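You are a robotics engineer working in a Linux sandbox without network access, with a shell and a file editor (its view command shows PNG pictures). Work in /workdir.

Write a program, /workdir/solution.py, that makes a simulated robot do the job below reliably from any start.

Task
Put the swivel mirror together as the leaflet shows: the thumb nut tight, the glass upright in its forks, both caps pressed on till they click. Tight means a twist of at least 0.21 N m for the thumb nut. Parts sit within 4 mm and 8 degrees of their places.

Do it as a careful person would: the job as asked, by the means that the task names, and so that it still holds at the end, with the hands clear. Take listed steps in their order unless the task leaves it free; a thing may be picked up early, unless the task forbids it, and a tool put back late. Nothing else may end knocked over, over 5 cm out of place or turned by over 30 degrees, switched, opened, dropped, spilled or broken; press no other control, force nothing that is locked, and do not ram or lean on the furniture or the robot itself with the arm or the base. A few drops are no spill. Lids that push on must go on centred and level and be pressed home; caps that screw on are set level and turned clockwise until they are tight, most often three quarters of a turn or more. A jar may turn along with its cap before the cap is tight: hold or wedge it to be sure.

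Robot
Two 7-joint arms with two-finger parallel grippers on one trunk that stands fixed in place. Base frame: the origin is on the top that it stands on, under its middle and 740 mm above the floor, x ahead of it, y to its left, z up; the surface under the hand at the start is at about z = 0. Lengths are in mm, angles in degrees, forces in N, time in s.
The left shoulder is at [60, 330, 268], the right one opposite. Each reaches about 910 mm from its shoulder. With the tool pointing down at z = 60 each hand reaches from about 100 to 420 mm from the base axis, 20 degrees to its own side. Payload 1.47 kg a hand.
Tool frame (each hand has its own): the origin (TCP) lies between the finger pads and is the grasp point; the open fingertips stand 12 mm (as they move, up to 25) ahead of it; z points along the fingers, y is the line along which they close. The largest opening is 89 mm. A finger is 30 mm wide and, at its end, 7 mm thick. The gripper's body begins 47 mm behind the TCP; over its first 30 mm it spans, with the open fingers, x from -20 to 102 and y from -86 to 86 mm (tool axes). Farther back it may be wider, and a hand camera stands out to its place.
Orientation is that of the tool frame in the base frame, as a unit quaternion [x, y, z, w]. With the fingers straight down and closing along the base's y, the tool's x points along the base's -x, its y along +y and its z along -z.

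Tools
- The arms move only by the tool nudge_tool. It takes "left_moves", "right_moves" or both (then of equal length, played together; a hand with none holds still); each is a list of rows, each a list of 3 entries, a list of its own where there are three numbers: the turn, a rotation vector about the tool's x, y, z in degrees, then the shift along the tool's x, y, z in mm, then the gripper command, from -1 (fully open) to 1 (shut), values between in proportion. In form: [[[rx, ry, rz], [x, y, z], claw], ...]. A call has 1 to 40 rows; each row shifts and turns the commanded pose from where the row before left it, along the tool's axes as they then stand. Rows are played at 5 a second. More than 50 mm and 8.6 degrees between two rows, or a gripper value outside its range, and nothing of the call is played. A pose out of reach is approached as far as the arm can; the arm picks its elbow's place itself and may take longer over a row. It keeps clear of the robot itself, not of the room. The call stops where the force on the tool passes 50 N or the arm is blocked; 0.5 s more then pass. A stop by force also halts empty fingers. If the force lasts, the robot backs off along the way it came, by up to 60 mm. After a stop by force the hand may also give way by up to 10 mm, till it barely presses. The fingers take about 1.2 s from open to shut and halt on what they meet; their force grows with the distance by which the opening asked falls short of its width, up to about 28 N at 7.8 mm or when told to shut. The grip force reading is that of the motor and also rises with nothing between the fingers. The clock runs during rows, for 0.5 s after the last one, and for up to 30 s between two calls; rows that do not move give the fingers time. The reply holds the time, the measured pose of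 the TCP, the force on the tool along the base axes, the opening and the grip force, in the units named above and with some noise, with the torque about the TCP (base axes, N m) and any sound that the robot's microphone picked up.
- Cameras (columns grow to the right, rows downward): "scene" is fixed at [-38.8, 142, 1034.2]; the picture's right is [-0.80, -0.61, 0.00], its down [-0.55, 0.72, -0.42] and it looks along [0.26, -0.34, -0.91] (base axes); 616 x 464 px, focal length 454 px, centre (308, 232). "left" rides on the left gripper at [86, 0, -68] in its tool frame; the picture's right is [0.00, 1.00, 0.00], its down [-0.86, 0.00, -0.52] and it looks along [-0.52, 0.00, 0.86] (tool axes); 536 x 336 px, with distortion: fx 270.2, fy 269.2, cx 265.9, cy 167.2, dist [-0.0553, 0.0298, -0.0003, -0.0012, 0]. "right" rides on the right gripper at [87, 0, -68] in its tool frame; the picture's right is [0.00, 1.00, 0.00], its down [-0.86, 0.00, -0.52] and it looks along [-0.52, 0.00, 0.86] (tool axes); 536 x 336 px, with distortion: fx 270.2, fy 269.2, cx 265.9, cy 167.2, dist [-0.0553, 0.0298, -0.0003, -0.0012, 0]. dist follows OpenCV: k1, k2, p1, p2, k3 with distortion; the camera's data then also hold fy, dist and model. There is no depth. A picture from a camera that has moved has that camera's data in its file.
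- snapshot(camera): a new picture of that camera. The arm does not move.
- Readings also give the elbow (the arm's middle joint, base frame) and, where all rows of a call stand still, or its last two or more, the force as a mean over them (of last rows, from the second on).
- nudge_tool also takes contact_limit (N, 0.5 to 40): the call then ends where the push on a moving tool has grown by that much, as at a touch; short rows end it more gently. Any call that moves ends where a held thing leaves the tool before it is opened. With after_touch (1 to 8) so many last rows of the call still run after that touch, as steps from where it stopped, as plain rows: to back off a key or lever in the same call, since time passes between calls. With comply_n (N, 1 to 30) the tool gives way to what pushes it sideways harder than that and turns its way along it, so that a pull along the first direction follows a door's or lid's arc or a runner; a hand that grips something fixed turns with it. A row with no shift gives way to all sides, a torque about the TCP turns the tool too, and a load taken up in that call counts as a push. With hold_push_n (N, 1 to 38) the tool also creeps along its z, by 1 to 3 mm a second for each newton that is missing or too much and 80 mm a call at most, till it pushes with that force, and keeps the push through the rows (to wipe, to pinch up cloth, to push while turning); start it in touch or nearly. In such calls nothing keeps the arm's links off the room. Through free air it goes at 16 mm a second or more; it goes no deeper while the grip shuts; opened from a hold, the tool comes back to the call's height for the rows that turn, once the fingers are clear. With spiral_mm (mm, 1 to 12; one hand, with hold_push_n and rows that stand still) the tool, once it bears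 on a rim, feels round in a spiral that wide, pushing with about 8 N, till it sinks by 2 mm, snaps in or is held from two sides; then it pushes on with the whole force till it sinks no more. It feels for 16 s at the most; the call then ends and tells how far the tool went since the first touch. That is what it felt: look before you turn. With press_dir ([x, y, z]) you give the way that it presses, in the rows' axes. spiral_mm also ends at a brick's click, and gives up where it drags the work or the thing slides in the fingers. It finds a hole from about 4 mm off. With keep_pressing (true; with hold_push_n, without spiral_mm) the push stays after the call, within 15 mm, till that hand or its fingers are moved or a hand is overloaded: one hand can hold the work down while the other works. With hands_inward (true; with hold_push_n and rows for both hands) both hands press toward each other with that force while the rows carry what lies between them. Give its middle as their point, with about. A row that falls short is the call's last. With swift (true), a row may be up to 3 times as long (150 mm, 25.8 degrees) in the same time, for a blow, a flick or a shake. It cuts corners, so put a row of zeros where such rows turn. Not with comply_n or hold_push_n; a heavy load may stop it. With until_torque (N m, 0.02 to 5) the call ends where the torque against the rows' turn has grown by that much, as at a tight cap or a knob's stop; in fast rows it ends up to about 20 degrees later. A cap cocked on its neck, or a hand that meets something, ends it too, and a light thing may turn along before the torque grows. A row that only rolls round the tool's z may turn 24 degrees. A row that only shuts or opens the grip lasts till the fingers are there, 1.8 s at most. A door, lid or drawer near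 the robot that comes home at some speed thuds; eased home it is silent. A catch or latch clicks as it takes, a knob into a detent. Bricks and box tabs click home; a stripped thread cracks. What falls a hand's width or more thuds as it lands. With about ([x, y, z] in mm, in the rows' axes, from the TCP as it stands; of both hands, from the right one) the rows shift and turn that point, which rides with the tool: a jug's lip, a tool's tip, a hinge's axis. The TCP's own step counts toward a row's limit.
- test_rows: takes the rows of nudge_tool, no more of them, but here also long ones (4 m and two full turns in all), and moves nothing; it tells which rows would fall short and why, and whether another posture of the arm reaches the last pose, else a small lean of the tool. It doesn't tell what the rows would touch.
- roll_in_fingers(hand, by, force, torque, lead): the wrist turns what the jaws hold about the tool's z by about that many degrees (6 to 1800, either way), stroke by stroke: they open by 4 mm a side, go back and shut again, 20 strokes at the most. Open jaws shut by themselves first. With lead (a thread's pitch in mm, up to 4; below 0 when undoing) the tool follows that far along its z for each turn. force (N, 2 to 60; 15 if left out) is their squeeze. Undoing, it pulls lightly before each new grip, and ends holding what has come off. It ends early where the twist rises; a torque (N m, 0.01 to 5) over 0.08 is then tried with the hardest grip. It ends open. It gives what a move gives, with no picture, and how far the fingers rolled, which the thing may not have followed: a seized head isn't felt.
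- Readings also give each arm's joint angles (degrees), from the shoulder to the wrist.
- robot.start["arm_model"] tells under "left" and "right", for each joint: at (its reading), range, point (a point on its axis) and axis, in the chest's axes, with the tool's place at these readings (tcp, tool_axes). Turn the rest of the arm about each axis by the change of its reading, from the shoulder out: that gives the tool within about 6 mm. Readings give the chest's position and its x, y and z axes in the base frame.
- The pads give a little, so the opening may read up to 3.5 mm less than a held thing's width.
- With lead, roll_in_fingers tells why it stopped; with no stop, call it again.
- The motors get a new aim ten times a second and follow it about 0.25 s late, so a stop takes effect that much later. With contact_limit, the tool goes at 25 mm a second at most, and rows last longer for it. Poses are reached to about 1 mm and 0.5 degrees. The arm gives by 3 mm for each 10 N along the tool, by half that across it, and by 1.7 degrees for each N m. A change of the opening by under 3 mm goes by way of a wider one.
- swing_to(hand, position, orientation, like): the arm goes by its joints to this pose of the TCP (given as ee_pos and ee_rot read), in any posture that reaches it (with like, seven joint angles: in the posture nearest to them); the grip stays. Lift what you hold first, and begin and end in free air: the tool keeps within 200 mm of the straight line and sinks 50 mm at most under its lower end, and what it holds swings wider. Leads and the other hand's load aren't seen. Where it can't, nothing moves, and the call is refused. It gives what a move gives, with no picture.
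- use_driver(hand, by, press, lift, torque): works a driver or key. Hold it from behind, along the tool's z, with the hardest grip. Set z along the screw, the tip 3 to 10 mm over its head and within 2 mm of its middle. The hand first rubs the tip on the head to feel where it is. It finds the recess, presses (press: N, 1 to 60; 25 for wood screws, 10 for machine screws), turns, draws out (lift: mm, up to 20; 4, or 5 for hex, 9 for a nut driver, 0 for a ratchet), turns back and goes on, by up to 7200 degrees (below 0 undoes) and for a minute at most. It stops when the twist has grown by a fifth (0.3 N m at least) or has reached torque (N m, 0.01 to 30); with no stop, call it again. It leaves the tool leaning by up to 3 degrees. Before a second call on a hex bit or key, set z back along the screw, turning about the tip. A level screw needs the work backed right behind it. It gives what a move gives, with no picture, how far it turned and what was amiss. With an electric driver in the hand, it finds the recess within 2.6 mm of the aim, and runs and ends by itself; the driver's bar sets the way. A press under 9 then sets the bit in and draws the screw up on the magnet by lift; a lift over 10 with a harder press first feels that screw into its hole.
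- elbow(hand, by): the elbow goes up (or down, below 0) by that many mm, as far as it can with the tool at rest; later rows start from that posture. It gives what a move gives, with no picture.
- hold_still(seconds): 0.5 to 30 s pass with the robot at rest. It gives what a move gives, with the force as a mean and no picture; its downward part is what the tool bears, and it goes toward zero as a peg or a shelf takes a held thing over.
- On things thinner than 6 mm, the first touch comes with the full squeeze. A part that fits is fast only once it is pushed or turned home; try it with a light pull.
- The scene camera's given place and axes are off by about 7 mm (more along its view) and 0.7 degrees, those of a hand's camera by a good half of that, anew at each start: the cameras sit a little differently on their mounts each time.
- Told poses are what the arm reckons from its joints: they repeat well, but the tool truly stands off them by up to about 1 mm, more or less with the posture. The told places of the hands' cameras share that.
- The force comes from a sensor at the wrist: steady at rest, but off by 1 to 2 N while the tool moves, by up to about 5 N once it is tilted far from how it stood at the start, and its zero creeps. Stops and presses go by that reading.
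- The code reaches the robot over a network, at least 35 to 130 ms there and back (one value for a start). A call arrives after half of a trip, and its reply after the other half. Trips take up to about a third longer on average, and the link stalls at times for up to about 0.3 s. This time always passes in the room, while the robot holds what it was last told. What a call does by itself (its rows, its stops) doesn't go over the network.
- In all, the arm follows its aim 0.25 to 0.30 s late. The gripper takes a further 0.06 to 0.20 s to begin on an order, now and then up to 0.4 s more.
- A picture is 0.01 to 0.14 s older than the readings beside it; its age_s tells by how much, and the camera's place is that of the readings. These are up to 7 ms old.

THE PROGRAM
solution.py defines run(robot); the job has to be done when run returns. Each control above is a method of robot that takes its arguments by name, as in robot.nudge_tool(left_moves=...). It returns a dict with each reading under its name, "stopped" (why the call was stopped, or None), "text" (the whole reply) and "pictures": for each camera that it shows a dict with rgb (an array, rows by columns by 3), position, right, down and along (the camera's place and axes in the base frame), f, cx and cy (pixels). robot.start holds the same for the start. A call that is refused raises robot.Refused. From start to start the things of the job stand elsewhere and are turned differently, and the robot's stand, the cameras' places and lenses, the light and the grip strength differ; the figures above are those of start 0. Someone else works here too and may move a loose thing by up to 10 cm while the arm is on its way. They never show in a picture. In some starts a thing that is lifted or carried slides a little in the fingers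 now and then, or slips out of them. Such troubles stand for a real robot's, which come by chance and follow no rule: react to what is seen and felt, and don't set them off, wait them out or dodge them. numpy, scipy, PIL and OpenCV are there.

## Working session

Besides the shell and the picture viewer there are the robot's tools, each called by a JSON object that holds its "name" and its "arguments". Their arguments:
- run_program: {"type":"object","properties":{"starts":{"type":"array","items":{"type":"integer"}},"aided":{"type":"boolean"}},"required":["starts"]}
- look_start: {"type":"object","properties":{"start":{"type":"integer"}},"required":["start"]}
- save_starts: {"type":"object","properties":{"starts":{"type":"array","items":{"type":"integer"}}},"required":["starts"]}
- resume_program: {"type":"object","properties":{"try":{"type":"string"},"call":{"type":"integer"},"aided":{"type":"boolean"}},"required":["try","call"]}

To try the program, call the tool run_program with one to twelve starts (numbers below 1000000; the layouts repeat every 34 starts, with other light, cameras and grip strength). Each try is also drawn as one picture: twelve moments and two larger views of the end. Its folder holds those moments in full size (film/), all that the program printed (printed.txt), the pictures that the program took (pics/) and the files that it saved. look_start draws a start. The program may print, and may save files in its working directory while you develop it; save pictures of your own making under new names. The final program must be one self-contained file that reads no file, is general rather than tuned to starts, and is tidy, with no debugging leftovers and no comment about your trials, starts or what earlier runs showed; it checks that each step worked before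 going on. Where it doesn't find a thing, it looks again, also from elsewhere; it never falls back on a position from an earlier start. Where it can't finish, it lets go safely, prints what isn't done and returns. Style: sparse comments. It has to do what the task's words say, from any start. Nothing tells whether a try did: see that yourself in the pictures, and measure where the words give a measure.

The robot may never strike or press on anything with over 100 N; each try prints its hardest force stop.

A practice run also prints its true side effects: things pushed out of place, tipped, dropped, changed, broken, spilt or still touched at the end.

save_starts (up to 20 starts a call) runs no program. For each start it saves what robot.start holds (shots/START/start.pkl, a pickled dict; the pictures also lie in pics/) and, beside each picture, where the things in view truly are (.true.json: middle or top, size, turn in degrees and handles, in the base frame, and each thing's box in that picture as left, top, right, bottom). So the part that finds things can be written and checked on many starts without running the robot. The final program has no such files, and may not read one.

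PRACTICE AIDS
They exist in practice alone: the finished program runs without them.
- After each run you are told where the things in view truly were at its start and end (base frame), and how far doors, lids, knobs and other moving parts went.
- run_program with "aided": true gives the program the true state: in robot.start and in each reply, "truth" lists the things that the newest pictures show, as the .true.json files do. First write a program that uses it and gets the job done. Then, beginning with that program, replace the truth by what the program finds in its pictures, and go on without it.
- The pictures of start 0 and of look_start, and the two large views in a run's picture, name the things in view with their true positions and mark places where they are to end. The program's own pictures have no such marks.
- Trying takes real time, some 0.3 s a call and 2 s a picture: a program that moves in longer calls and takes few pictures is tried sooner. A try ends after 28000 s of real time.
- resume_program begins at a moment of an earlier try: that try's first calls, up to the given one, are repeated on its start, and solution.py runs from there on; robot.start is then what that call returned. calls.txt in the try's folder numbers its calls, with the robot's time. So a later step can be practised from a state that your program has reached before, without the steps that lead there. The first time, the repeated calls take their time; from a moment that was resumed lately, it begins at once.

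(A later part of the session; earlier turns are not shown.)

```bash
cd /workdir && cat src/d_parts.py src/g_plan.py
```

```text
# ---------------------------------------------------------------- the things on the table

TABLE, PALE, PINK, WOOD, GOLD, DARK = range(6)
ROD_TOP, POST_SPAN, POST_LENGTH, THREAD_PITCH = 124.0, 74.0, 115.0, 1.25
TILTS = (0, 15, 30, 42, 55, -15, -32)


@dataclass(eq=False)
class Kind:
    """Shapes are given standing upright on z = 0, long side along x."""
    name: str
    colour: int
    solids: list
    marks: tuple = ()           # holes and flat faces whose outlines show
    is_round: bool = True
    stands: bool = True         # by itself
    width: float = 0.0          # between the fingers
    low: float = 0.0            # height of the fingertips on it
    yaws: tuple = tuple(range(0, 360, 15))
    tilts: tuple = TILTS        # of the hand that fits it
    balls: tuple = ()           # its bulk when carried
    falls: tuple = ()           # angles about x at which it can come to lie

    @cached_property
    def corners(self):
        return np.vstack([solid.corners for solid in self.solids])

    @property
    def height(self):
        return self.corners[:, 2].max()

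    def grounded(self, pose):
        return raised(pose, -carry(pose, self.corners)[:, 2].min())


def hoop(radius, count):
    return [(radius * math.cos(a), radius * math.sin(a)) for a in np.arange(count) * 2 * math.pi / count]


def prong(side, z0, z1):
    arc = [(8 * math.sin(a), side * 8 * math.cos(a), z) for a in np.linspace(-1.12, 1.12, 13) for z in (z0, z1)]
    return Solid(frame((0, side * 5.5, (z0 + z1) / 2)), (5.5, 2, (z1 - z0) / 2), False, np.array(arc))


def underside(radius, height):
    return lathe((radius, -height)).at(spin(X * 180))


class Tray(Solid):
    """The dish, with the groove between its hub and its rim."""

    def groove(self, points):
        p = carry(inv(self.pose), points)
        return np.minimum(18 - np.abs(norm(p[..., :2]) - 31), p[..., 2] + 3.5)

    def distance(self, points):
        return np.maximum(super().distance(points), self.groove(points))

    def hides(self, points, eye):
        return super().hides(points, eye) & (self.groove(points) < 0)


FOOT = Kind("foot", PALE, [lathe((61.3, 7.6), (12, 18)), drum(4, 18, ROD_TOP)])
DISH = Kind("dish", PINK, [lathe((49.8, 0), (54.1, 15), shape=Tray)], (lathe((4.3, 18)),), width=24, low=6.5,
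            tilts=(42, 55), balls=[(x, y, 12, 11) for x, y in [(0, 0), *hoop(22, 6), *hoop(44, 16)]])
SLEEVE = Kind("sleeve", PALE, [drum(11, 0, 60)], (lathe((4.3, 60)), underside(4.3, 0)), width=22, low=30,
              balls=[(0, 0, z, 12) for z in (12, 30, 50)], falls=(90,))
BAR = Kind("cross bar", PINK, [box(175.6, 22, 0, 16)],
           (lathe((4.4, 16)), *(box(6.5, 12.5, 16, 16, x) for x in (-POST_SPAN, POST_SPAN))), is_round=False,
           width=22, low=3, yaws=(0, 180), balls=[(x, 0, 11, 11) for x in range(-80, 81, 16)], falls=(90, -90))
NUT = Kind("thumb nut", GOLD, [drum(14.7, 4, 15), replace(drum(9, 0, 4), outlined=False)],
           (lathe((4.1, 15)), lathe((14.7, 15)), underside(4.1, 0), underside(9, 4), underside(14.7, 4)),
           width=28.5, low=2.5, tilts=(0,), balls=[(0, 0, 15, 15)], falls=(90, 180))
POST = Kind("post", PALE, [drum(8, 15, 94), box(6, 12, 0, 15), *(prong(s, 94, POST_LENGTH) for s in (-1, 1))],
            tuple(prong(s, POST_LENGTH, POST_LENGTH) for s in (-1, 1)), is_round=False, width=16, low=66,
            stands=False, balls=[(0, 0, z, 9) for z in range(9, 110, 11)])
GLASS = Kind("glass", PINK,
             [lathe((57.4, -7), (60, -4.2), (60, 4.2), (57.4, 7)).at(frame(Z * 60, turn(X * 90))),
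              *(drum(3, 65, 83).at(frame(Z * 60, turn(Y * side))) for side in (-90, 90))],
             is_round=False, stands=False, width=14, low=84, yaws=(0, 180),
             balls=[(x, 0, 60 + z, 9) for x, z in hoop(52, 24) + hoop(26, 8)]
             + [(x, 0, 60, 5) for x in (-79, -68, 68, 79)])
CAP = Kind("cap", GOLD, [lathe((11, 0), (11, 14), (10.3, 16.7), (8.4, 19.2), (5.5, 20.9), (1.9, 21.9))],
           (underside(8.3, 0),), width=23, low=3, tilts=(0, 15, -15), balls=[(0, 0, 12, 12)], falls=(90, 117, 180))
POST_HOLDER = Kind("post holder", WOOD, [box(120, 50, 0, 18)], is_round=False)
GLASS_HOLDER = Kind("glass holder", WOOD, [box(108, 44, 0, 30)], is_round=False)
LEAFLET = Kind("leaflet", PALE, [box(422, 6, 0, 303).at(frame((0, -95, 2), turn(X * -30))), box(400, 193, 0, 4)],
               is_round=False)


class Thing:
    """Its pose is None while unknown; it goes along with the thing that it is on."""

    def __init__(self, kind, on=None, local=None):
        self.kind, self.name, self.on, self.local = kind, kind.name, on, local
        self.lost = on is None
        self.level = 0.0        # height at which it was found
        self.leeway = 0.0       # grows each time it seemed to have moved but had not

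    @property
    def pose(self):
        if self.on is None or self.local is None:
            return self.local
        return None if self.on.pose is None else self.on.pose @ self.local

    @pose.setter
    def pose(self, pose):
        self.local = pose if self.on is None else inv(self.on.pose) @ pose

    @property
    def root(self):
        return self if self.on is None else self.on.root

    def lose(self, near):
        self.on, self.local, self.lost = None, frame(near * (1, 1, 0)), True
        self.level = self.leeway = 0.0

    def rests_on(self, base):
        return self.on is not None and (self.on is base or self.on.rests_on(base))

    @property
    def solids(self):
        pose = self.pose
        return [] if pose is None else [solid.at(pose) for solid in self.kind.solids]

    @property
    def shapes(self):
        marks = [mark.at(self.pose) for mark in self.kind.marks]
        return [solid for solid in self.solids if solid.outlined] + [mark for mark in marks if mark.pose[2, 2] > -0.5]


# ---------------------------------------------------------------- planning

PICK_LIFT, HOVER = 60.0, 30.0
PICK_SPARE, PLACE_SPARE = 20.0, 12.0
TUMBLES = ((55, -33), (-33, 55), (42, -33), (-18, 55), (28, -33), (0, 55), (30, 30), (0, 0))    # the hand's tilts
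RIGHTED, HALF_WAY, ONLY_MOVED = 0.0, 10.0, 25.0     # costs of what a tumble achieves


@dataclass(eq=False)
class Seat:
    """Where a part belongs on its base (None: on the table), and how far it slides in to get there."""
    base: Thing
    local: np.ndarray
    depth: float
    loose: bool = False     # the part may topple there

    @property
    def pose(self):
        if self.base is None:
            return self.local
        pose = self.base.pose @ self.local
        return frame(pose[:3, 3], turn(Z * heading(pose[:3, 0])))

    def lift(self, kind):
        return max(self.depth + HOVER, kind.height - kind.low + 20)


@dataclass(eq=False)
class Reach:
    """One way for an arm to hold a part: the tool in the part's frame, and the posture above it."""
    arm: Arm
    cost: float
    grip: np.ndarray
    posture: np.ndarray
    opening: float


@dataclass(eq=False)
class Plan:
    cost: float = np.inf
    pick: Reach = None
    seat: Seat = None


def cheapest(options):
    return min(options, key=lambda option: option.cost, default=None)


@contextmanager
def supposing(parts):
    """Lets the parts be put elsewhere in thought."""
    before = [(part, part.on, part.local) for part in parts]
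    try:
        yield
    finally:
        for part, on, local in before:
            part.on, part.local = on, local


def grip_pose(kind, yaw, tilt):
    axes, slant = aim(yaw, tilt), math.radians(abs(tilt))
    aside = 0 if kind is GLASS else -9 * np.clip(tilt / 30, -1, 1)
    point = Z * (kind.low + 6 * math.cos(slant) + (15 - abs(aside)) * math.sin(slant))
    if kind is GLASS:
        point = Z * 60 - axes[:, 2] * (kind.low - 54)
    return frame(point - axes @ (aside, 0, tip_reach(kind.width) - 6), axes)


def grip_width(kind, grip):
    return kind.height if abs(grip[2, 1]) > 0.7 else kind.width


def corner_grip(kind, pose, yaw, tilt):
    """A shallow grip on a fallen part, which leaves room to set it down turned."""
    axes, slant = aim(yaw, tilt), math.radians(abs(tilt))
    middle = kind.solids[0].at(pose).pose[:3, 3]
    floor = middle[2] if kind is BAR else carry(pose, kind.corners)[:, 2].min()
    height = max(middle[2] - floor, 8)
    aside = -np.sign(tilt) * max(15 - (height - 2.5 - 4 * math.cos(slant)) / max(math.sin(slant), 0.01), 0)
    grip = inv(pose) @ frame((*middle[:2], floor + height), axes)
    return grip @ frame((-aside, 0, 4 - tip_reach(grip_width(kind, grip))))


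def tumbles(kind, pose):
    """Ways to tip a fallen part toward upright, as (cost, grip, its pose when let go over the origin)."""
    flipped = lean(pose[:3, 2]) > 150
    if kind is BAR:
        grips = [corner_grip(kind, pose, heading(pose[:3, 0]) + yaw, tilt) for yaw in (0, 180) for tilt in TILTS]
        ways = [(grip, X * roll) for grip in grips for roll in (-54, 0, 54)]
    else:
        yaws = heading(pose[:3, 2]) + np.arange(0, 360, 30 if flipped else 90)
        grips = [(corner_grip(kind, pose, yaw, first), last - first) for yaw in yaws for first, last in TUMBLES]
        ways = [(grip, grip[:3, 1] * by) for grip, by in grips]
    for grip, turned in ways:
        lie = frame(axes=pose[:3, :3] @ turn(turned)) @ inv(kind.solids[0].pose)
        askew = lean(lie[:3, 2] if 180 in kind.falls else np.abs(lie[:3, 2]))
        width = grip_width(kind, grip)
        tips = box(30, width + PLACE_SPARE + 14, 0, tip_reach(width)).at(lie @ grip).corners
        lie = raised(lie, -min(carry(lie, kind.corners)[:, 2].min(), tips[:, 2].min() - 1))
        if askew < 0.8 * heading((kind.height, kind.width)):
            yield RIGHTED + askew / 6, grip, lie
        elif flipped and askew < 110:
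            yield HALF_WAY + abs(askew - 90) / 3, grip, lie
        elif not turned.any():
            yield ONLY_MOVED, grip, lie


def reaches(arm, pose, grips, lift, opening, solids):
    costs, postures = arm.rate(pose @ np.array(grips), lift, hand_balls(opening), solids)
    return [Reach(arm, *option, opening) for option in zip(costs, grips, postures)]


class Planner:
    def __init__(self, rig, table):
        self.rig, self.table = rig, table
        self.bar_yaw = 0.0

    def seats(self, part):
        table = self.table
        if part.kind is POST:
            seats = [Seat(table.bar, frame((x, 0, 1)), 15) for x in (-POST_SPAN, POST_SPAN)]
        elif part.kind is CAP:
            seats = [Seat(post, frame(Z * (POST_LENGTH - 9)), 9) for post in table.posts]
        elif part.kind is GLASS:
            seats = [Seat(table.bar, frame(Z * 38), 21)]
        else:
            height = {DISH: 18, SLEEVE: 36, BAR: 96, NUT: 120}[part.kind]
            yaw = self.bar_yaw - heading(table.foot.pose[:3, 0])
            seats = [Seat(table.foot, frame(Z * height, turn(Z * yaw)), ROD_TOP - height)]
        return [seat for seat in seats if not any(
            other.kind is part.kind and other.on is seat.base and norm((other.local - seat.local)[:3, 3]) < 20
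            for other in table.parts if other is not part)]

    def spots(self, part, near):
        """Bare places on the table for the part, the nearest first."""
        spots, chosen = self.table.spots, []
        gaps = clearance(spots[:, None] + np.outer((0, 100), Z), 0, self.table.solids(part) + self.rig.body)
        gaps -= max(part.kind.solids[0].half[:2])
        for index in np.argsort(norm(spots - near) - 4 * np.minimum(gaps, 100)):
            if len(chosen) < 12 and gaps[index] > 35 and all(norm(spots[index] - spot) > 90 for spot in chosen):
                chosen.append(spots[index])
        return [Seat(None, frame(spot), 0) for spot in chosen]

    def picks(self, arm, part, grips):
        for spare in (PICK_SPARE, PICK_SPARE / 2):
            opening = grip_width(part.kind, grips[0]) + spare
            options = reaches(arm, part.pose, grips, PICK_LIFT, opening, self.table.solids(part))
            if np.isfinite(cheapest(options).cost):
                break
        return options

    def places(self, arm, part, seat, grips):
        solids = self.table.solids(part, *([seat.base] if part.kind is CAP else []))
        opening = grip_width(part.kind, grips[0]) + PLACE_SPARE
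        return reaches(arm, seat.pose, grips, seat.lift(part.kind), opening, solids)

    def delivery(self, arm, seat):
        """The best reach to the seat with the part as it now sits in the hand."""
        yaws = (0, -10, 10) if seat.loose else range(0, 360, 15 if arm.load.kind.is_round else 180)
        options = self.places(arm, arm.load, seat, [spin(seat.pose[2, :3] * yaw) @ inv(arm.load_pose) for yaw in yaws])
        for reach in options if seat.base else ():
            if arm.load.kind is NUT and lean(-arm.load_pose[:3, 2]) > 4:
                reach.cost = np.inf
            if arm.load.kind is CAP:
                # The camera sees the post better from outside than over the glass.
                reach.cost -= (seat.pose @ reach.grip)[:2, 0] @ unit((seat.pose - self.table.foot.pose)[:2, 3])
        return cheapest(options)

    def direct(self, part, seats):
        """The best way to one of the seats with a single grip."""
        kind, best = part.kind, Plan()
        keys = np.array(kind.yaws) % 180 * (not kind.is_round)
        tilts = kind.tilts if seats[0].base else TILTS
        for tilt, arm in product(tilts, self.rig.arms):
            extra = (abs(tilt) - tilts[0]) / (12 if tilt > 0 else 7)
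            if best.cost < extra + 2.5:
                continue
            grips = [grip_pose(kind, yaw, tilt) for yaw in kind.yaws]
            picks = self.picks(arm, part, grips)
            for seat in seats if cheapest(picks).cost + extra + 1 < best.cost else ():
                costs = np.array([place.cost for place in self.places(arm, part, seat, grips)])
                best = cheapest([best] + [Plan(pick.cost + costs[keys == key].min() + extra, pick, seat)
                                          for pick, key in zip(picks, keys)])
        return best

    def tumble(self, part):
        """A move that tips a fallen part toward upright, or at least lays it where that can be done."""
        kind, arms, best = part.kind, self.rig.arms, Plan()
        spots, yaws = self.spots(part, part.pose[:3, 3]), np.array([spin(Z * yaw) for yaw in range(0, 360, 20)])

        def by_yaw(arm, spot, lie, grip):
            opening = grip_width(kind, grip) + PLACE_SPARE
            return arm.rate(spot.local @ yaws @ lie @ grip, PICK_LIFT, hand_balls(opening), self.table.solids(part))[0]

        options = [(self.picks(arm, part, [grip])[0], extra, lie)
                   for extra, grip, lie in tumbles(kind, part.pose) for arm in arms]
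        for pick, extra, lie in sorted(options, key=lambda option: option[0].cost + option[1])[:5]:
            rest = kind.grounded(lie)
            nexts = [way for way in tumbles(kind, rest) if way[0] < extra >= HALF_WAY]
            nexts = sorted(nexts, key=lambda way: way[0])[:2]
            for rank, spot in enumerate(spots):
                costs = pick.cost + extra + rank / 2
                if costs + 2 + len(nexts) < best.cost:
                    costs += by_yaw(pick.arm, spot, lie, pick.grip)
                    costs += np.min([by_yaw(arm, spot, rest, grip) for _, grip, _ in nexts for arm in arms] or [0], 0)
                    seat = Seat(None, spot.local @ yaws[costs.argmin()] @ lie, 0, True)
                    best = cheapest([best, Plan(costs.min(), pick, seat)])
        return best

    def plan(self, part):
        """The next move of the part: to its seat, or to a spot from where a better grip gets it there."""
        if lean(part.pose[:3, 2]) > 45:
            return self.tumble(part)
        seats = self.seats(part)
        best = self.direct(part, seats)
        midway = (part.pose + seats[0].pose)[:3, 3] / 2
        for spot in self.spots(part, midway) if best.cost > 16 and part.kind.stands else ():
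            first = self.direct(part, [spot])
            if first.cost + 8 < best.cost:
                with supposing([part]):
                    part.on, part.local = None, spot.local
                    first.cost += self.direct(part, seats).cost + 6
                best = cheapest([best, first])
            if best.cost < 16:
                break
        return best

    def can_shift(self, part):
        grips = [grip_pose(part.kind, yaw, tilt) for yaw in part.kind.yaws for tilt in TILTS]
        return part.on is None and part.pose is not None and any(
            cheapest(self.picks(arm, part, grips)).cost < 15 for arm in self.rig.arms)

    def choose_bar_yaw(self):
        """Turns the bar the way that leaves the most room for the parts that follow it."""
        parts = self.table.parts[2:]
        yaws, totals = range(0, 180, 20), []
        for self.bar_yaw in yaws:
            totals.append(0.0)
            with supposing(parts):
                for part in parts:
                    seats = self.seats(part)
                    plan = Plan() if part.pose is None else self.direct(part, seats)
                    totals[-1] += min(plan.cost, 25 if plan.cost > 25 and self.can_shift(part) else 80)
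                    seat = plan.seat or seats[0]
                    part.on, part.local = seat.base, seat.local
        note('bar yaws', np.array(totals))  #D
        # Tightening the nut may take the bar along a little.
        self.bar_yaw = yaws[np.argmin(totals + 0.5 * np.roll(totals, 1))]
```

```bash
cd /workdir && cat src/h_eyes.py
```

```text
# ---------------------------------------------------------------- looking

SLIDE = (1.5, 0, 4, 0, 1.5, 0)      # how a part may slide between the pads
SIDEWAYS = (1, 0, 0, 0, 0, 0)
ROLL = (0.5, 0.5, 0.5, 0, 0, 4)


class Eyes:
    """Keeps track of the things with the hands' cameras."""

    def __init__(self, rig, table):
        self.rig, self.table = rig, table
        self.cameras = {arm: Camera(rig.robot.start["pictures"][arm.name], arm.pose) for arm in rig.arms}

    def view(self, arm, tool, rgb=None):
        load = [solid.at(arm.load_pose) for solid in arm.load.kind.solids] if arm.load else ()
        return View(self.cameras[arm], tool, arm.opening, rgb, load)

    def look(self, arm):
        self.rig.settle()
        picture = self.rig.robot.snapshot(camera=arm.name)["pictures"][arm.name]
        # The camera's axes are told more finely than the tool's.
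        axes = (told_pose(picture) @ inv(self.cameras[arm].told))[:3, :3]
        keep(self, arm, axes)  #D
        return self.view(arm, frame(arm.pose[:3, 3], axes), picture["rgb"])

    def survey(self):
        """Looks all round with both hands, finds the things and learns how the cameras sit."""
        table, views = self.table, []
        unknown = [box(3000, 3000, 0, 275), wall(0, 690)]
        for arm in self.rig.arms:
            arm.rise(max(345 - arm.pose[2, 3], 1), 40)
            # There may be a wall on any side where the arm isn't out already.
            walls = [wall(arm.side * 90, abs(arm.chain.shoulder[1]) + ELBOW_ROOM), wall(arm.side * 45, 600)]
            if clearance(*arm.balls(arm.posture, arm.tool_balls()), walls) > -25:
                unknown += walls
        for yaw in (-155, -65, 25, 115):
            for arm in sorted(self.rig.arms, key=lambda a: a.side * a.pose[1, 3]):
                goal = frame((400, arm.side * 245, 370), aim(arm.side * yaw))[None]
                with suppress(NoWay):
                    arm.travel(arm.chain.solve(goal, arm.chain.elbow_up(goal))[0][0], unknown)
                views.append(self.look(arm))
        self.calibrate(views)
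        table.find_top(views, np.array([arm.chain.shoulder for arm in self.rig.arms]))
        note("wall", *[(round(heading(w.pose[:3, 0])), round(w.pose[:3, 3] @ w.pose[:3, 0] - 300)) for w in table.wall], len(table.spots))  #D

    def calibrate(self, views):
        table = self.table
        for camera in self.cameras.values():
            own = [view for view in views if view.camera is camera]
            camera.learn_table([view.rgb for view in own])
            camera.mount = camera.mount @ frame(own[0].finger_shift(np.max([view.rgb for view in own], 0)))
        large = [table.dish, table.bar, *table.holders]
        for things, reach in (large, 10), ([t for t in table.things if t.on is None], 4):
            table.find(things, views)
            marks = [thing for thing in things if not thing.lost and thing.kind is not LEAFLET]
            quality = align([[thing] for thing in marks], views, table.solids(*marks) + self.rig.body,
                            (10, 10, 0, 0, 0, 5), reach=reach, calibrate=True)
            note('calibrated', quality, *[np.r_[d[:3, 3], turn_of(d[:3, :3])] for d in (inv(c.told) @ c.mount for c in self.cameras.values())])  #D

    def peer(self, arms, goals, points, weights, earlier=()):
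        """Takes a picture from that one of the tool poses which shows the most of the points."""
        solids, options = self.table.solids(), []
        for arm in arms:
            for goal, cost, posture in zip(goals, *arm.rate(goals, 0, arm.tool_balls(), solids)):
                if np.isfinite(cost):
                    view = self.view(arm, goal)
                    cost -= 15 * view.sees(points, solids + self.rig.body) @ weights / weights.sum()
                    cost += sum(max(0, 5 - norm((view.pose - old.pose)[:3, 3]) / 40) for old in earlier)
                    cost += np.abs(posture - arm.posture).max() / 80 + 8 * bool(arm.load)
                    options.append((cost, arm, posture))
        for _, arm, posture in sorted(options, key=lambda option: option[0])[:5]:
            with suppress(NoWay):
                arm.travel(posture, solids)
                return [self.look(arm)]
        return []

    def viewpoints(self, target, tilts, distances):
        eye = self.cameras[self.rig.arms[0]].mount
        return [frame(target, aim(yaw, tilt)) @ frame(-carry(eye, (0, -0.15 * far, far)))
                for yaw, tilt, far in product(range(0, 360, 30), tilts, distances)]

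    def inspect(self, thing, earlier):
        """Takes a close, slanted picture of the thing from a new side."""
        points = carry(thing.pose, thing.kind.corners) + Z
        near = 215 + norm(np.ptp(points, axis=0)) / 2
        goals = self.viewpoints(points.mean(0), (-18, 0, 55), (near, near + 70))
        return self.peer(self.rig.arms, goals, points, np.ones(len(points)), earlier)

    def seek(self, thing):
        """Searches outward from where the thing was, till two close pictures agree on it."""
        table, views, close = self.table, [], []
        points = np.array(list(product(range(-100, 901, 30), range(-810, 811, 30), [20.0])))
        points = points[clearance(points[:, None], 0, table.solids(*table.pile(thing)) + self.rig.body) > 0]
        former = X * 300 if thing.pose is None else thing.pose[:3, 3]
        weights = 1 / (1 + (norm(points - former) / 150) ** 3)
        for _ in range(22):
            new = [] if thing.lost else self.inspect(thing, close)
            close = close[-1:] + new if new else []
            if not new:
                target = points[weights.argmax()]
                new = self.peer(self.rig.arms, self.viewpoints(target, (0, 25, 50), (320, 430)), points, weights, views)
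                weights[norm(points - target) < 120] *= 0.5
            for view in new:
                views.append(view)
                weights[view.classes_at(points) == TABLE] *= 0.15
                table.find_again(thing, views[-3:])
            if not thing.lost and sum(view.sees(thing.pose[None, :3, 3])[0] for view in close) == 2:
                if table.bar.on is thing:
                    self.find_bar(views[-3:])
                thing.leeway += 0.15 * (norm(thing.pose[:3, 3] - former) < 6)
                return
        thing.lost = True

    def fit(self, thing, views, spread=FLAT, **options):
        table = self.table
        pile, glass = table.pile(thing), table.glass
        others = table.solids(*pile) + self.rig.body
        if glass.on is table.bar and thing is not glass:
            # In its forks the glass swivels: it tells little about the rest and may hide more of it.
            pile = [member for member in pile if member is not glass]
            others.append(drum(61, -20, 20).at(glass.solids[0].pose))
        if thing.on is None:
            thing.pose = raised(thing.pose, thing.level - thing.pose[2, 3])
        before = thing.pose  #D
        quality = align([pile], views, others, spread, **options)
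        thing.on and note('  fit', thing.name, 'q', quality, 'at', thing.pose[:3, 3], heading(thing.pose[:3, 0]), 'moved', (thing.pose - before)[:3, 3], turn_of(thing.pose[:3, :3] @ before[:3, :3].T))  #D
        return quality

    def track(self, thing, views):
        """Refits a thing that may have been nudged."""
        before, found = thing.pose, []
        yaws = (-6, 0, 6) if self.table.bar.root is thing or not thing.kind.is_round else (0,)
        nudges = [(0, 0, 0, 3), (0, 0, 0, 10)] + [(x, y, yaw, 6) for x, y in [(0, 0), *hoop(8, 6)] for yaw in yaws]
        for x, y, yaw, reach in nudges:
            if len(found) < 2 or max(quality for quality, _ in found) < 0.75:
                thing.pose = frame(before[:3, 3] + (x, y, 0), turn(Z * yaw) @ before[:3, :3])
                found.append((self.fit(thing, views, reach=reach) - 0.05 * (len(found) > 1), thing.pose))
        thing.pose = best_of(found)
        note('  track', thing.name, *[q for q, _ in found[:2]], max(q for q, _ in found), 'at', thing.pose[:3, 3], heading(thing.pose[:3, 0]), 'moved', (thing.pose - before)[:3, 3], heading((inv(before) @ thing.pose)[:3, 0]), 'bare', self.bare_share(thing, views))  #D
        return max(quality for quality, _ in found)

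    def bare_share(self, thing, views):
        """How much of the thing's place in the pictures shows the table instead."""
        table = self.table
        thing = table.dish if table.dish.on is thing else thing
        body = thing.solids[0]
        middle = body.pose[:3, 3]
        points = np.vstack([middle + (body.corners - middle) * share for share in (0.3, 0.5, 0.7)])
        others = table.solids(thing) + self.rig.body
        classes = np.concatenate([view.classes_at(points[view.sees(points, others)]) for view in views])
        return (classes == TABLE).sum() / max(len(classes), len(points) / 2)

    def measure(self, thing, views):
        """Refines where the thing's pile stands, and notes which things have left their places."""
        root, before = thing.root, thing.root.pose
        for other in self.table.things:
            if other.on is None and other.pose is not None and other.kind is not LEAFLET:
                if norm((other.pose - before)[:3, 3]) < 250 and self.bare_share(other, views) > 0.8 + other.leeway:
                    other.lost = True
        evidence = self.track(root, views) - self.bare_share(root, views) / 2
        if evidence + root.leeway < (0.75 if root.kind.colour == PINK else 0.45):
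            root.pose, root.lost = before, True
        for other in self.table.things:
            if other.lost and other.pose is not None:
                raise Trouble(f"the {other.name} is not where it was")

    def find_bar(self, views):
        """Finds how the bar is turned on the rod, unless it still is as it was."""
        bar, found = self.table.bar, []
        points = [(side * x, y, 16) for side in (-1, 1) for x in range(22, 86, 7) for y in (-8.5, 8.5)]
        coarse = self.table.best_turn(bar, bar.pose, Z, points, views)
        for bar.pose in bar.pose, coarse, coarse @ spin(Z * -8), coarse @ spin(Z * 8):
            found.append((self.fit(bar, views, (0, 0, 0, 0, 0, 5)), bar.pose))
        bar.pose = best_of(found)

    def measure_seat(self, arm, seat):
        """Looks at how the part sits in the hand and at its seat, past the part if need be; gives the seat's pose."""
        views, base = [self.look(arm)], seat.base
        self.follow_slide(arm, views[0])
        if base is None:
            return seat.pose
        points = np.vstack([solid.corners for thing in self.table.pile(base) for solid in thing.solids])
        note('  seat seen', views[0].sees(points).mean())  #D
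        posture, goals = arm.posture, []
        if base.kind is POST:
            axis = frame(seat.pose[:3, 3])
            goals = [raised(axis, 40) @ spin(Z * yaw) @ inv(axis) @ arm.pose for yaw in (-120, -70, 70, 120)]
        elif views[0].sees(points).mean() < 0.15:
            goals = [frame((x, y, z)) @ arm.pose for x, y in hoop(70, 8) + hoop(125, 12) for z in (10, 60)]
        if goals:
            views += self.peer([arm], goals, points + Z, np.ones(len(points)))
        self.measure(base, views)
        if goals:
            arm.travel(posture, self.table.solids(), seat.lift(arm.load.kind))
        with supposing([base]):
            if base.kind is BAR:
                self.fit(base, views, (1, 1, 0, 0, 0, 2), reach=3)
            elif base.kind is POST:
                self.fit(base, views, (2, 2, 0, 1, 1, 2), pivot=raised(base.pose, POST_LENGTH))
                # The camera's errors cancel in the picture that shows both the cap and the post.
                self.fit(base, views[:1], (0.5, 0.5, 0, 0, 0, 0), reach=2)
            return seat.pose

    def gauge(self, arm, view, pose, spread, reach, pivot=None):
        """How well and where the picture shows the held part, in the tool frame."""
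        view = View(view.camera, view.tool, view.opening, view.rgb)
        held = Thing(arm.load.kind, local=view.tool @ pose)
        pivot = pad_pose(view.opening) if pivot is None else pivot
        quality = align([[held]], [view], [], spread, view.tool @ pivot, reach)
        return quality, inv(view.tool) @ held.pose

    def note_grip(self, arm):
        """Measures the gripped part while it still stands, so that its height is known."""
        view = self.look(arm)
        arm.load_pose = self.gauge(arm, view, arm.load_pose, SIDEWAYS, 5)[1]
        arm.first_seen = self.gauge(arm, view, arm.load_pose, SLIDE, 4)[1]
        arm.load_bias = inv(arm.load_pose) @ arm.first_seen

    def follow_slide(self, arm, view):
        """Notes how far the held part has sunk, tipped or rolled between the pads."""
        kind, pads = arm.load.kind, pad_pose(view.opening)
        found = [(self.gauge(arm, view, arm.load_pose @ arm.load_bias, SIDEWAYS, 4)[0] + 0.08, arm.load_pose)]
        for sunk, tipped in product(np.arange(0, max(kind.height - kind.low - 5, 16), 3), (0, -10, 10)):
            guess = frame(-sunk * view.tool[2, :3]) @ pads @ spin(Y * tipped) @ inv(pads) @ arm.first_seen
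            quality, pose = self.gauge(arm, view, guess, SLIDE, 6)
            found.append((quality - sunk / 300 - abs(tipped) / 100, pose @ inv(arm.load_bias)))
        before = arm.load_pose  #D
        arm.load_pose = self.gauge(arm, view, best_of(found), SIDEWAYS, 4)[1]
        if kind is POST:
            quality, pose = self.gauge(arm, view, arm.load_pose, ROLL, 4, arm.load_pose @ frame(Z * 75))
            rolled = heading((inv(arm.load_pose) @ pose)[:3, 0])
            note('  rolled', rolled, quality)  #D
            if quality > 0.7 and abs(rolled) > 2.5:
                arm.load_pose = arm.load_pose @ spin(Z * rolled)
        note('  slide', arm.load.name, 'q', found[0][0], max(q for q, _ in found), (arm.load_pose - before)[:3, 3], turn_of(arm.load_pose[:3, :3] @ before[:3, :3].T)[1])  #D

    def confirm(self, arm, part):
        """Whether the part shows in its place, from here or from elsewhere."""
        views = [self.look(arm)]
        for _ in range(3):
            if self.shows_seated(part, views[-1:]):
                return True
            views += self.inspect(part, views)
        return self.shows_seated(part, views)

    def shows_seated(self, part, views):
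        self.track(part.root, views)
        if part.kind is GLASS:
            return self.fit_glass(views) > 0.5
        with supposing([part]):
            seat = part.pose
            quality = self.fit(part, views, (1, 1, 1, 1, 1, 1), reach=4)
            return quality > 0.5 and norm((part.pose - seat)[:3, 3]) < 4

    def fit_glass(self, views):
        """Follows how the glass has swivelled in its forks."""
        glass = self.table.glass
        pins = glass.pose @ frame(Z * 60)
        glass.pose = self.table.best_turn(glass, pins, X, [(x, y, 60 + z) for x, z in hoop(59, 48) for y in (-4, 4)],
                                          views)
        self.fit(glass, views, (0, 0, 0, 5, 0, 0), pivot=pins)
        return self.fit(glass, views, (0.5, 0.5, 0, 5, 0, 0), pivot=pins)

    def glass_tilt(self, arm):
        """By how many degrees the glass leans, about the bar's length."""
        glass, views = self.table.glass, [self.look(arm)]
        self.measure(glass, views)
        if self.fit_glass(views) < 0.4:
            raise Trouble("the glass doesn't show in its forks")
        return wrap(turn_of(glass.local[:3, :3])[0], 180)
```

```bash
cd /workdir && cat src/i_job.py
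```

```text
# ---------------------------------------------------------------- the job

NUT_SEAT = 112.0
SNUG, TIGHT = 0.12, 0.35        # N m: the nut has met the bar; it is tight with a margin
SUNK = 10.0                     # a part this near its seat has passed the mouth
UPRIGHT = 4.0


class Job:
    def __init__(self, robot):
        self.rig = Rig(robot)
        self.table = Table(self.rig.body)
        self.eyes, self.planner = Eyes(self.rig, self.table), Planner(self.rig, self.table)
        self.origin = self.goal = None      # where the held part comes from and is to go
        self.misses = 0                     # how often it has failed to go in
        self.steps = [("find the parts", self.eyes.survey)]
        for part in self.table.parts:
            self.steps.append((f"fit the {part.name}", partial(self.fit, part)))
            if part.kind is NUT:
                self.steps.append(("tighten the thumb nut", self.tighten))
            if part.kind is GLASS:
                self.steps.append(("set the glass upright", self.straighten))
        self.steps.append(("see that the glass is still upright", self.straighten))

    def run(self):
        while self.steps and self.persist(self.steps[0][1]):
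            note('DONE', self.steps[0][0])  #D
            self.steps.pop(0)
        self.persist(self.withdraw)
        if self.steps:
            print("Not done: " + "; ".join(name for name, _ in self.steps))
        else:
            print("The mirror is put together.")

    def persist(self, step):
        for arm in self.rig.arms:
            arm.shunned.clear()
        patience = 12
        while patience > 0:
            try:
                for arm in self.rig.arms:
                    arm.back_out()
                step()
                return True
            except Trouble as trouble:
                print(trouble)
                patience -= trouble.weight
        return False

    def locate(self, *needed):
        for thing in self.table.things:
            if thing.lost and (thing in needed or thing.pose is not None):
                self.eyes.seek(thing)
            if thing.lost and thing in needed:
                raise Missing(f"the {thing.name} is nowhere to be seen")
            if thing.lost:
                thing.pose = None

    def holder_of(self, part):
        return next((arm for arm in self.rig.arms if arm.load is part), None)

    def fit(self, part):
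        foot = self.table.foot
        if part.lost and not part.kind.stands:
            self.look_in_seats(part)
        for _ in range(8):
            self.locate(foot, part.root)
            arm = self.holder_of(part)
            if arm is None:
                self.note_arrival(part)
                if part.root is foot:
                    return
                if part.kind is BAR and lean(part.pose[:3, 2]) < 45:
                    self.planner.choose_bar_yaw()
                plan = self.planner.plan(part)
                if plan.pick is None:
                    part.root.lost = True
                    raise Trouble(f"the {part.name} can't be brought to its place")
                note('PLAN', part.name, plan.pick.arm.name, plan.cost, 'tilt', math.degrees(math.asin((part.pose @ plan.pick.grip)[2, 0])), 'seat', plan.seat.pose[:3, 3], 'lean', lean(part.pose[:3, 2]), lean(plan.seat.pose[:3, 2]))  #D
                arm, self.goal, self.misses = plan.pick.arm, plan.seat, 0
                self.pick(part, plan.pick)
            # A part that doesn't go in is put down and gripped anew.
            self.deliver(arm, [self.goal] if self.misses < 3 else [])
        raise Trouble(f"the {part.name} hasn't got to its place")

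    def look_in_seats(self, part):
        """A part that can't stand by itself may have dropped into its old place or its new one."""
        near = part.pose[:3, 3]
        for seat in (self.origin, self.goal):
            part.on, part.local, part.lost = seat.base, seat.local, False
            views = self.eyes.inspect(part, [])
            if views and self.eyes.shows_seated(part, views + self.eyes.inspect(part, views)):
                return
        part.lose(near)

    def note_arrival(self, part):
        """A part that was lost may turn out to be in its place."""
        for seat in self.planner.seats(part):
            if part.on is None and norm((part.pose - seat.pose)[:3, 3]) < 3.5 and lean(part.pose[:3, 2]) < 8:
                part.on, part.pose = seat.base, frame(seat.pose[:3, 3], turn(Z * heading(part.pose[:3, 0])))

    def reach_for(self, part, reach):
        """Brings the open fingers round the part, looking at it on the way down."""
        arm = reach.arm
        arm.open_to(reach.opening)
        arm.travel(reach.posture, self.table.solids(), PICK_LIFT)
        views = [self.eyes.look(arm)]
        self.eyes.measure(part, views)
        arm.way_out = arm.pose[2, 3], reach.opening
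        for height in (25, 0):
            goal = raised(part.pose @ reach.grip, height)
            if arm.line(goal, 5, contact_limit=5)["stopped"] or norm((arm.pose - goal)[:3, 3]) > 4:
                arm.shunned.append(reach.posture)
                raise Trouble(f"the fingers didn't get round the {part.name}")
            if height:
                self.eyes.measure(part, views + [self.eyes.look(arm)])

    def grip(self, part, reach):
        arm = reach.arm
        arm.open_to(0)
        if abs(arm.opening - grip_width(part.kind, reach.grip)) > 4.5:
            arm.shunned.append(reach.posture)
            raise Trouble(f"the fingers shut to {arm.opening:.0f} mm, which is not the {part.name}'s width")

    def pick(self, part, reach):
        arm = reach.arm
        self.reach_for(part, reach)
        self.grip(part, reach)
        # The fingers centre and square the part, but only along the line on which they close.
        held = inv(arm.pose) @ part.pose
        pitch = turn_of(held[:3, :3] @ reach.grip[:3, :3]) * Y
        held[1, 3] = inv(reach.grip)[1, 3]
        arm.load, arm.load_pose = part, frame(held[:3, 3], turn(pitch) @ reach.grip[:3, :3].T)
        self.origin = Seat(part.on, part.local, part.on.kind.height - part.local[2, 3] if part.on else 0, not part.on)
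        part.on = part.local = None
        self.eyes.note_grip(arm)
        arm.back_out()

    def deliver(self, arm, seats):
        """Puts the held part in one of the seats, or else down somewhere, and lets go."""
        part = arm.load
        spots = self.planner.spots(part, arm.pose[:3, 3]) if part.kind.stands else []
        for seat in *seats, *spots, self.origin:
            reach = self.planner.delivery(arm, seat)
            if np.isfinite(reach.cost):
                break
        else:
            raise NoWay(f"there is no place in reach for the {part.name}")
        arm.travel(reach.posture, self.table.solids(), seat.lift(part.kind))
        facing = reach.grip @ arm.load_pose
        place = self.eyes.measure_seat(arm, seat) @ facing
        note('  goal', place[:3, 3])  #D
        arm.way_out = arm.pose[2, 3], reach.opening
        arm.shunned.append(reach.posture)
        if seat.base is None:
            arm.ease(raised(place, 14), [0])
            self.lower(arm, place, 0, 3)
        else:
            self.misses += 1
            {CAP: self.press_on, NUT: self.start_nut}.get(part.kind, self.slide_in)(arm, place, seat.depth)
        arm.shunned.pop()
        arm.load, part.on, part.local = None, seat.base, seat.local
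        if seat.base and part.kind is NUT:
            part.local = raised(seat.local, -THREAD_PITCH)
        if seat.loose or self.misses and seat.base is None:
            part.lose(place[:3, 3])
            arm.rise(1.5)
            arm.open_to(reach.opening)
            arm.line(arm.aimed @ frame(Z * -15), 3)
        arm.back_out()
        if seat.base and not self.eyes.confirm(arm, part):
            part.lose(place[:3, 3])
            raise Trouble(f"the {part.name} doesn't show in its place")

    def lower(self, arm, place, depth, force=4.0):
        """Lowers the part till it bears on something, slowly at the mouth and the end; tells how far is left."""
        for end, step in ((max(depth - 16, -3), 1.2), (10, 5), (-8, 1.2)):
            way = arm.above(place) - end
            if way > 4 and arm.rise(-way, step, contact_limit=force)["stopped"]:
                break
        note('  lowered', (arm.pose @ arm.load_pose - place)[:3, 3])  #D
        return arm.above(place)

    def slide_in(self, arm, place, depth):
        if not arm.ease(raised(place, depth + 8)):
            # The part hangs lower than it looked.
            place = raised(place, arm.above(place) - depth)
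            note('  early touch', place[:3, 3])  #D
        for width in (0, 2.5 if self.misses % 2 else 4, 0):
            if arm.above(place) > SUNK and self.lower(arm, place, depth) > SUNK and width:
                arm.push(4, 3, spiral_mm=width)
        note('  seated', (arm.pose @ arm.load_pose - place)[:3, 3])  #D
        if arm.above(place) > SUNK:
            raise Trouble(f"the {arm.load.name} doesn't go in")
        if arm.above(place) < -6.5 or arm.load.kind is DISH and not arm.resists(arm.pose[:3, 1]):
            raise Trouble(f"the {arm.load.name} went down beside its place")

    def peck(self, arm, place, depth):
        """Tries spots round the place; yields whenever the part has sunk past the mouth."""
        for x, y in [(0, 0), *hoop(0.9, 6), *hoop(1.7, 10)]:
            if not arm.ease(raised(place, depth + 3) @ frame((x, y, 0)), (12, 7, 3, 0)):
                raise Trouble(f"the {arm.load.name} touched something above its place")
            if self.lower(arm, place, depth, 3) < depth - 2.2:
                yield
            arm.rise(depth + 6 - arm.above(place), 4)

    def press_on(self, arm, place, depth):
        clicks = self.rig.clicks
        for _ in self.peck(arm, place, depth):
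            for force in (5, 8, 11, 15):
                if self.rig.clicks == clicks:
                    arm.push(force, 5)
            if self.rig.clicks > clicks:
                return
        raise Trouble("the cap didn't click")

    def stroke(self, arm, end):
        """Turns the nut clockwise up to that roll, following its thread; tells whether it met resistance."""
        count = max(1, int((end - arm.roll) / 15))
        rows = [(Z * 15, Z * THREAD_PITCH * 15 / 360)] * count
        return bool(arm.play(rows, until_torque=SNUG, comply_n=1.5)["stopped"])

    def wind_back(self, arm, by):
        count = max(1, math.ceil(by / 23))
        arm.play([(Z * -by / count, Z * 0)] * count)

    def start_nut(self, arm, place, depth):
        """Sets the nut on the rod and turns it till the thread holds it."""
        solids = self.table.solids(*self.table.pile(self.table.foot))
        low, high = arm.roll_range(solids + [solid.at(frame(Z * 45)) for solid in solids])
        self.wind_back(arm, arm.roll - low)
        place = frame(place[:3, 3], turn(Z * heading((arm.pose @ arm.load_pose)[:3, 0])))
        for _ in self.peck(arm, place, depth):
            self.stroke(arm, high)
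            if arm.resists(Z):
                return
            break
        raise Trouble("the thumb nut didn't take the thread")

    def tighten(self):
        table, nut = self.table, self.table.nut
        self.locate(table.foot)
        grips = [raised(grip_pose(NUT, yaw, 0), 2.5) for yaw in NUT.yaws]
        options = [reach for arm in self.rig.arms for reach in self.planner.picks(arm, nut, grips)]
        reach = min(options, key=lambda r: r.cost + np.abs(r.posture - r.arm.posture).max() / 60)
        if not np.isfinite(reach.cost):
            raise NoWay("the thumb nut is out of reach")
        arm, reach.opening = reach.arm, NUT.width + 13
        self.reach_for(nut, reach)
        low, high = arm.roll_range(table.solids(*table.pile(table.foot)))
        self.wind_back(arm, arm.roll - low)
        snug = False
        while nut.local[2, 3] > NUT_SEAT - 4:
            idle, start = arm.read("wrist_torque")[2], heading(arm.pose[:3, 0])
            self.grip(nut, reach)
            if snug and self.twist(arm, idle):
                break
            snug = self.stroke(arm, high)
            turned = (start - heading(arm.pose[:3, 0]) + 10) % 360 - 10
            nut.local = raised(nut.local, -THREAD_PITCH * turned / 360)
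            note('  stroke', turned, snug, nut.local[2, 3])  #D
            centre = arm.pose[:2, 3]
            arm.open_to(reach.opening)
            # The nut has eight flats.
            flats = (arm.roll - low + 5) // 45
            self.wind_back(arm, 45 * (min(flats, 1) if snug else flats))
            arm.line(frame((*centre, (nut.pose @ reach.grip)[2, 3]), aim(heading(arm.aimed[:3, 0]))))
        else:
            raise Trouble("the thumb nut doesn't get tight")
        note('  nut ends at', nut.local[2, 3])  #D
        nut.local = frame(Z * NUT_SEAT)
        arm.back_out()
        self.eyes.find_bar([self.eyes.look(arm)])
        if not self.eyes.confirm(arm, nut):
            raise Trouble("the thumb nut doesn't show down on the bar")

    def twist(self, arm, idle):
        """The last part of a turn, bearing down so that the foot doesn't turn along; tells whether it got tight."""
        arm.push(8, 5)
        wanted = np.clip(TIGHT - (arm.read("wrist_torque")[2] - idle), 0.15, 0.5)
        reply = arm.play([(Z * 1.5, Z * 0)] * 30, hold_push_n=8, until_torque=float(wanted))
        return bool(reply["stopped"])

    def straighten(self):
        """Looks at the glass and, if it leans, pinches it upright."""
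        glass = self.table.glass
        self.locate(self.table.foot)
        upright = self.planner.seats(glass)[0]
        grips = [grip_pose(GLASS, yaw, tilt) for tilt in (0, 15, 30, 42) for yaw in GLASS.yaws]
        reach = cheapest([r for arm in self.rig.arms for r in self.planner.places(arm, glass, upright, grips)])
        if not np.isfinite(reach.cost):
            raise NoWay("the glass is out of reach")
        arm = reach.arm
        arm.travel(reach.posture, self.table.solids(), PICK_LIFT)
        arm.open_to(70)
        for attempt in range(5):
            self.rig.settle(3)
            tilt = self.eyes.glass_tilt(arm)
            note('  glass tilt', tilt)  #D
            if abs(tilt) < UPRIGHT:
                return
            arm.way_out = arm.pose[2, 3], 70
            if arm.line(upright.pose @ reach.grip, 5, contact_limit=4)["stopped"]:
                raise Trouble("the fingers met the glass")
            for opening in (*range(62, 20, -8), 0):
                arm.open_to(opening)
            # Its pins roll to one side of their slots; tipping it the other way makes them slip to the middle.
            pins, pinch = raised(upright.pose, 60), arm.aimed
            for angle in np.array([0.5, 1, 0.5, 0]) * (4, 3, 5)[attempt % 3] * -np.sign(tilt):
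                arm.line(pins @ spin(X * angle) @ inv(pins) @ pinch)
            # It comes to rest between barely open fingers.
            arm.open_to(GLASS.width + 3.5)
            self.rig.settle(1)
            arm.back_out()
        raise Trouble("the glass doesn't stay upright")

    def withdraw(self):
        """Puts back what a hand still holds, and lifts the hands clear."""
        for arm in self.rig.arms:
            if arm.load is not None:
                self.deliver(arm, [self.origin] if self.misses < 6 else self.planner.spots(arm.load, arm.pose[:3, 3]))
            goal, reached = arm.chain.solve(raised(arm.pose, 60), arm.posture)
            if reached[0] and arm.pose[2, 3] < 340:
                with suppress(NoWay):
                    arm.travel(goal[0], self.table.solids())


def run(robot):
    Job(robot).run()
```

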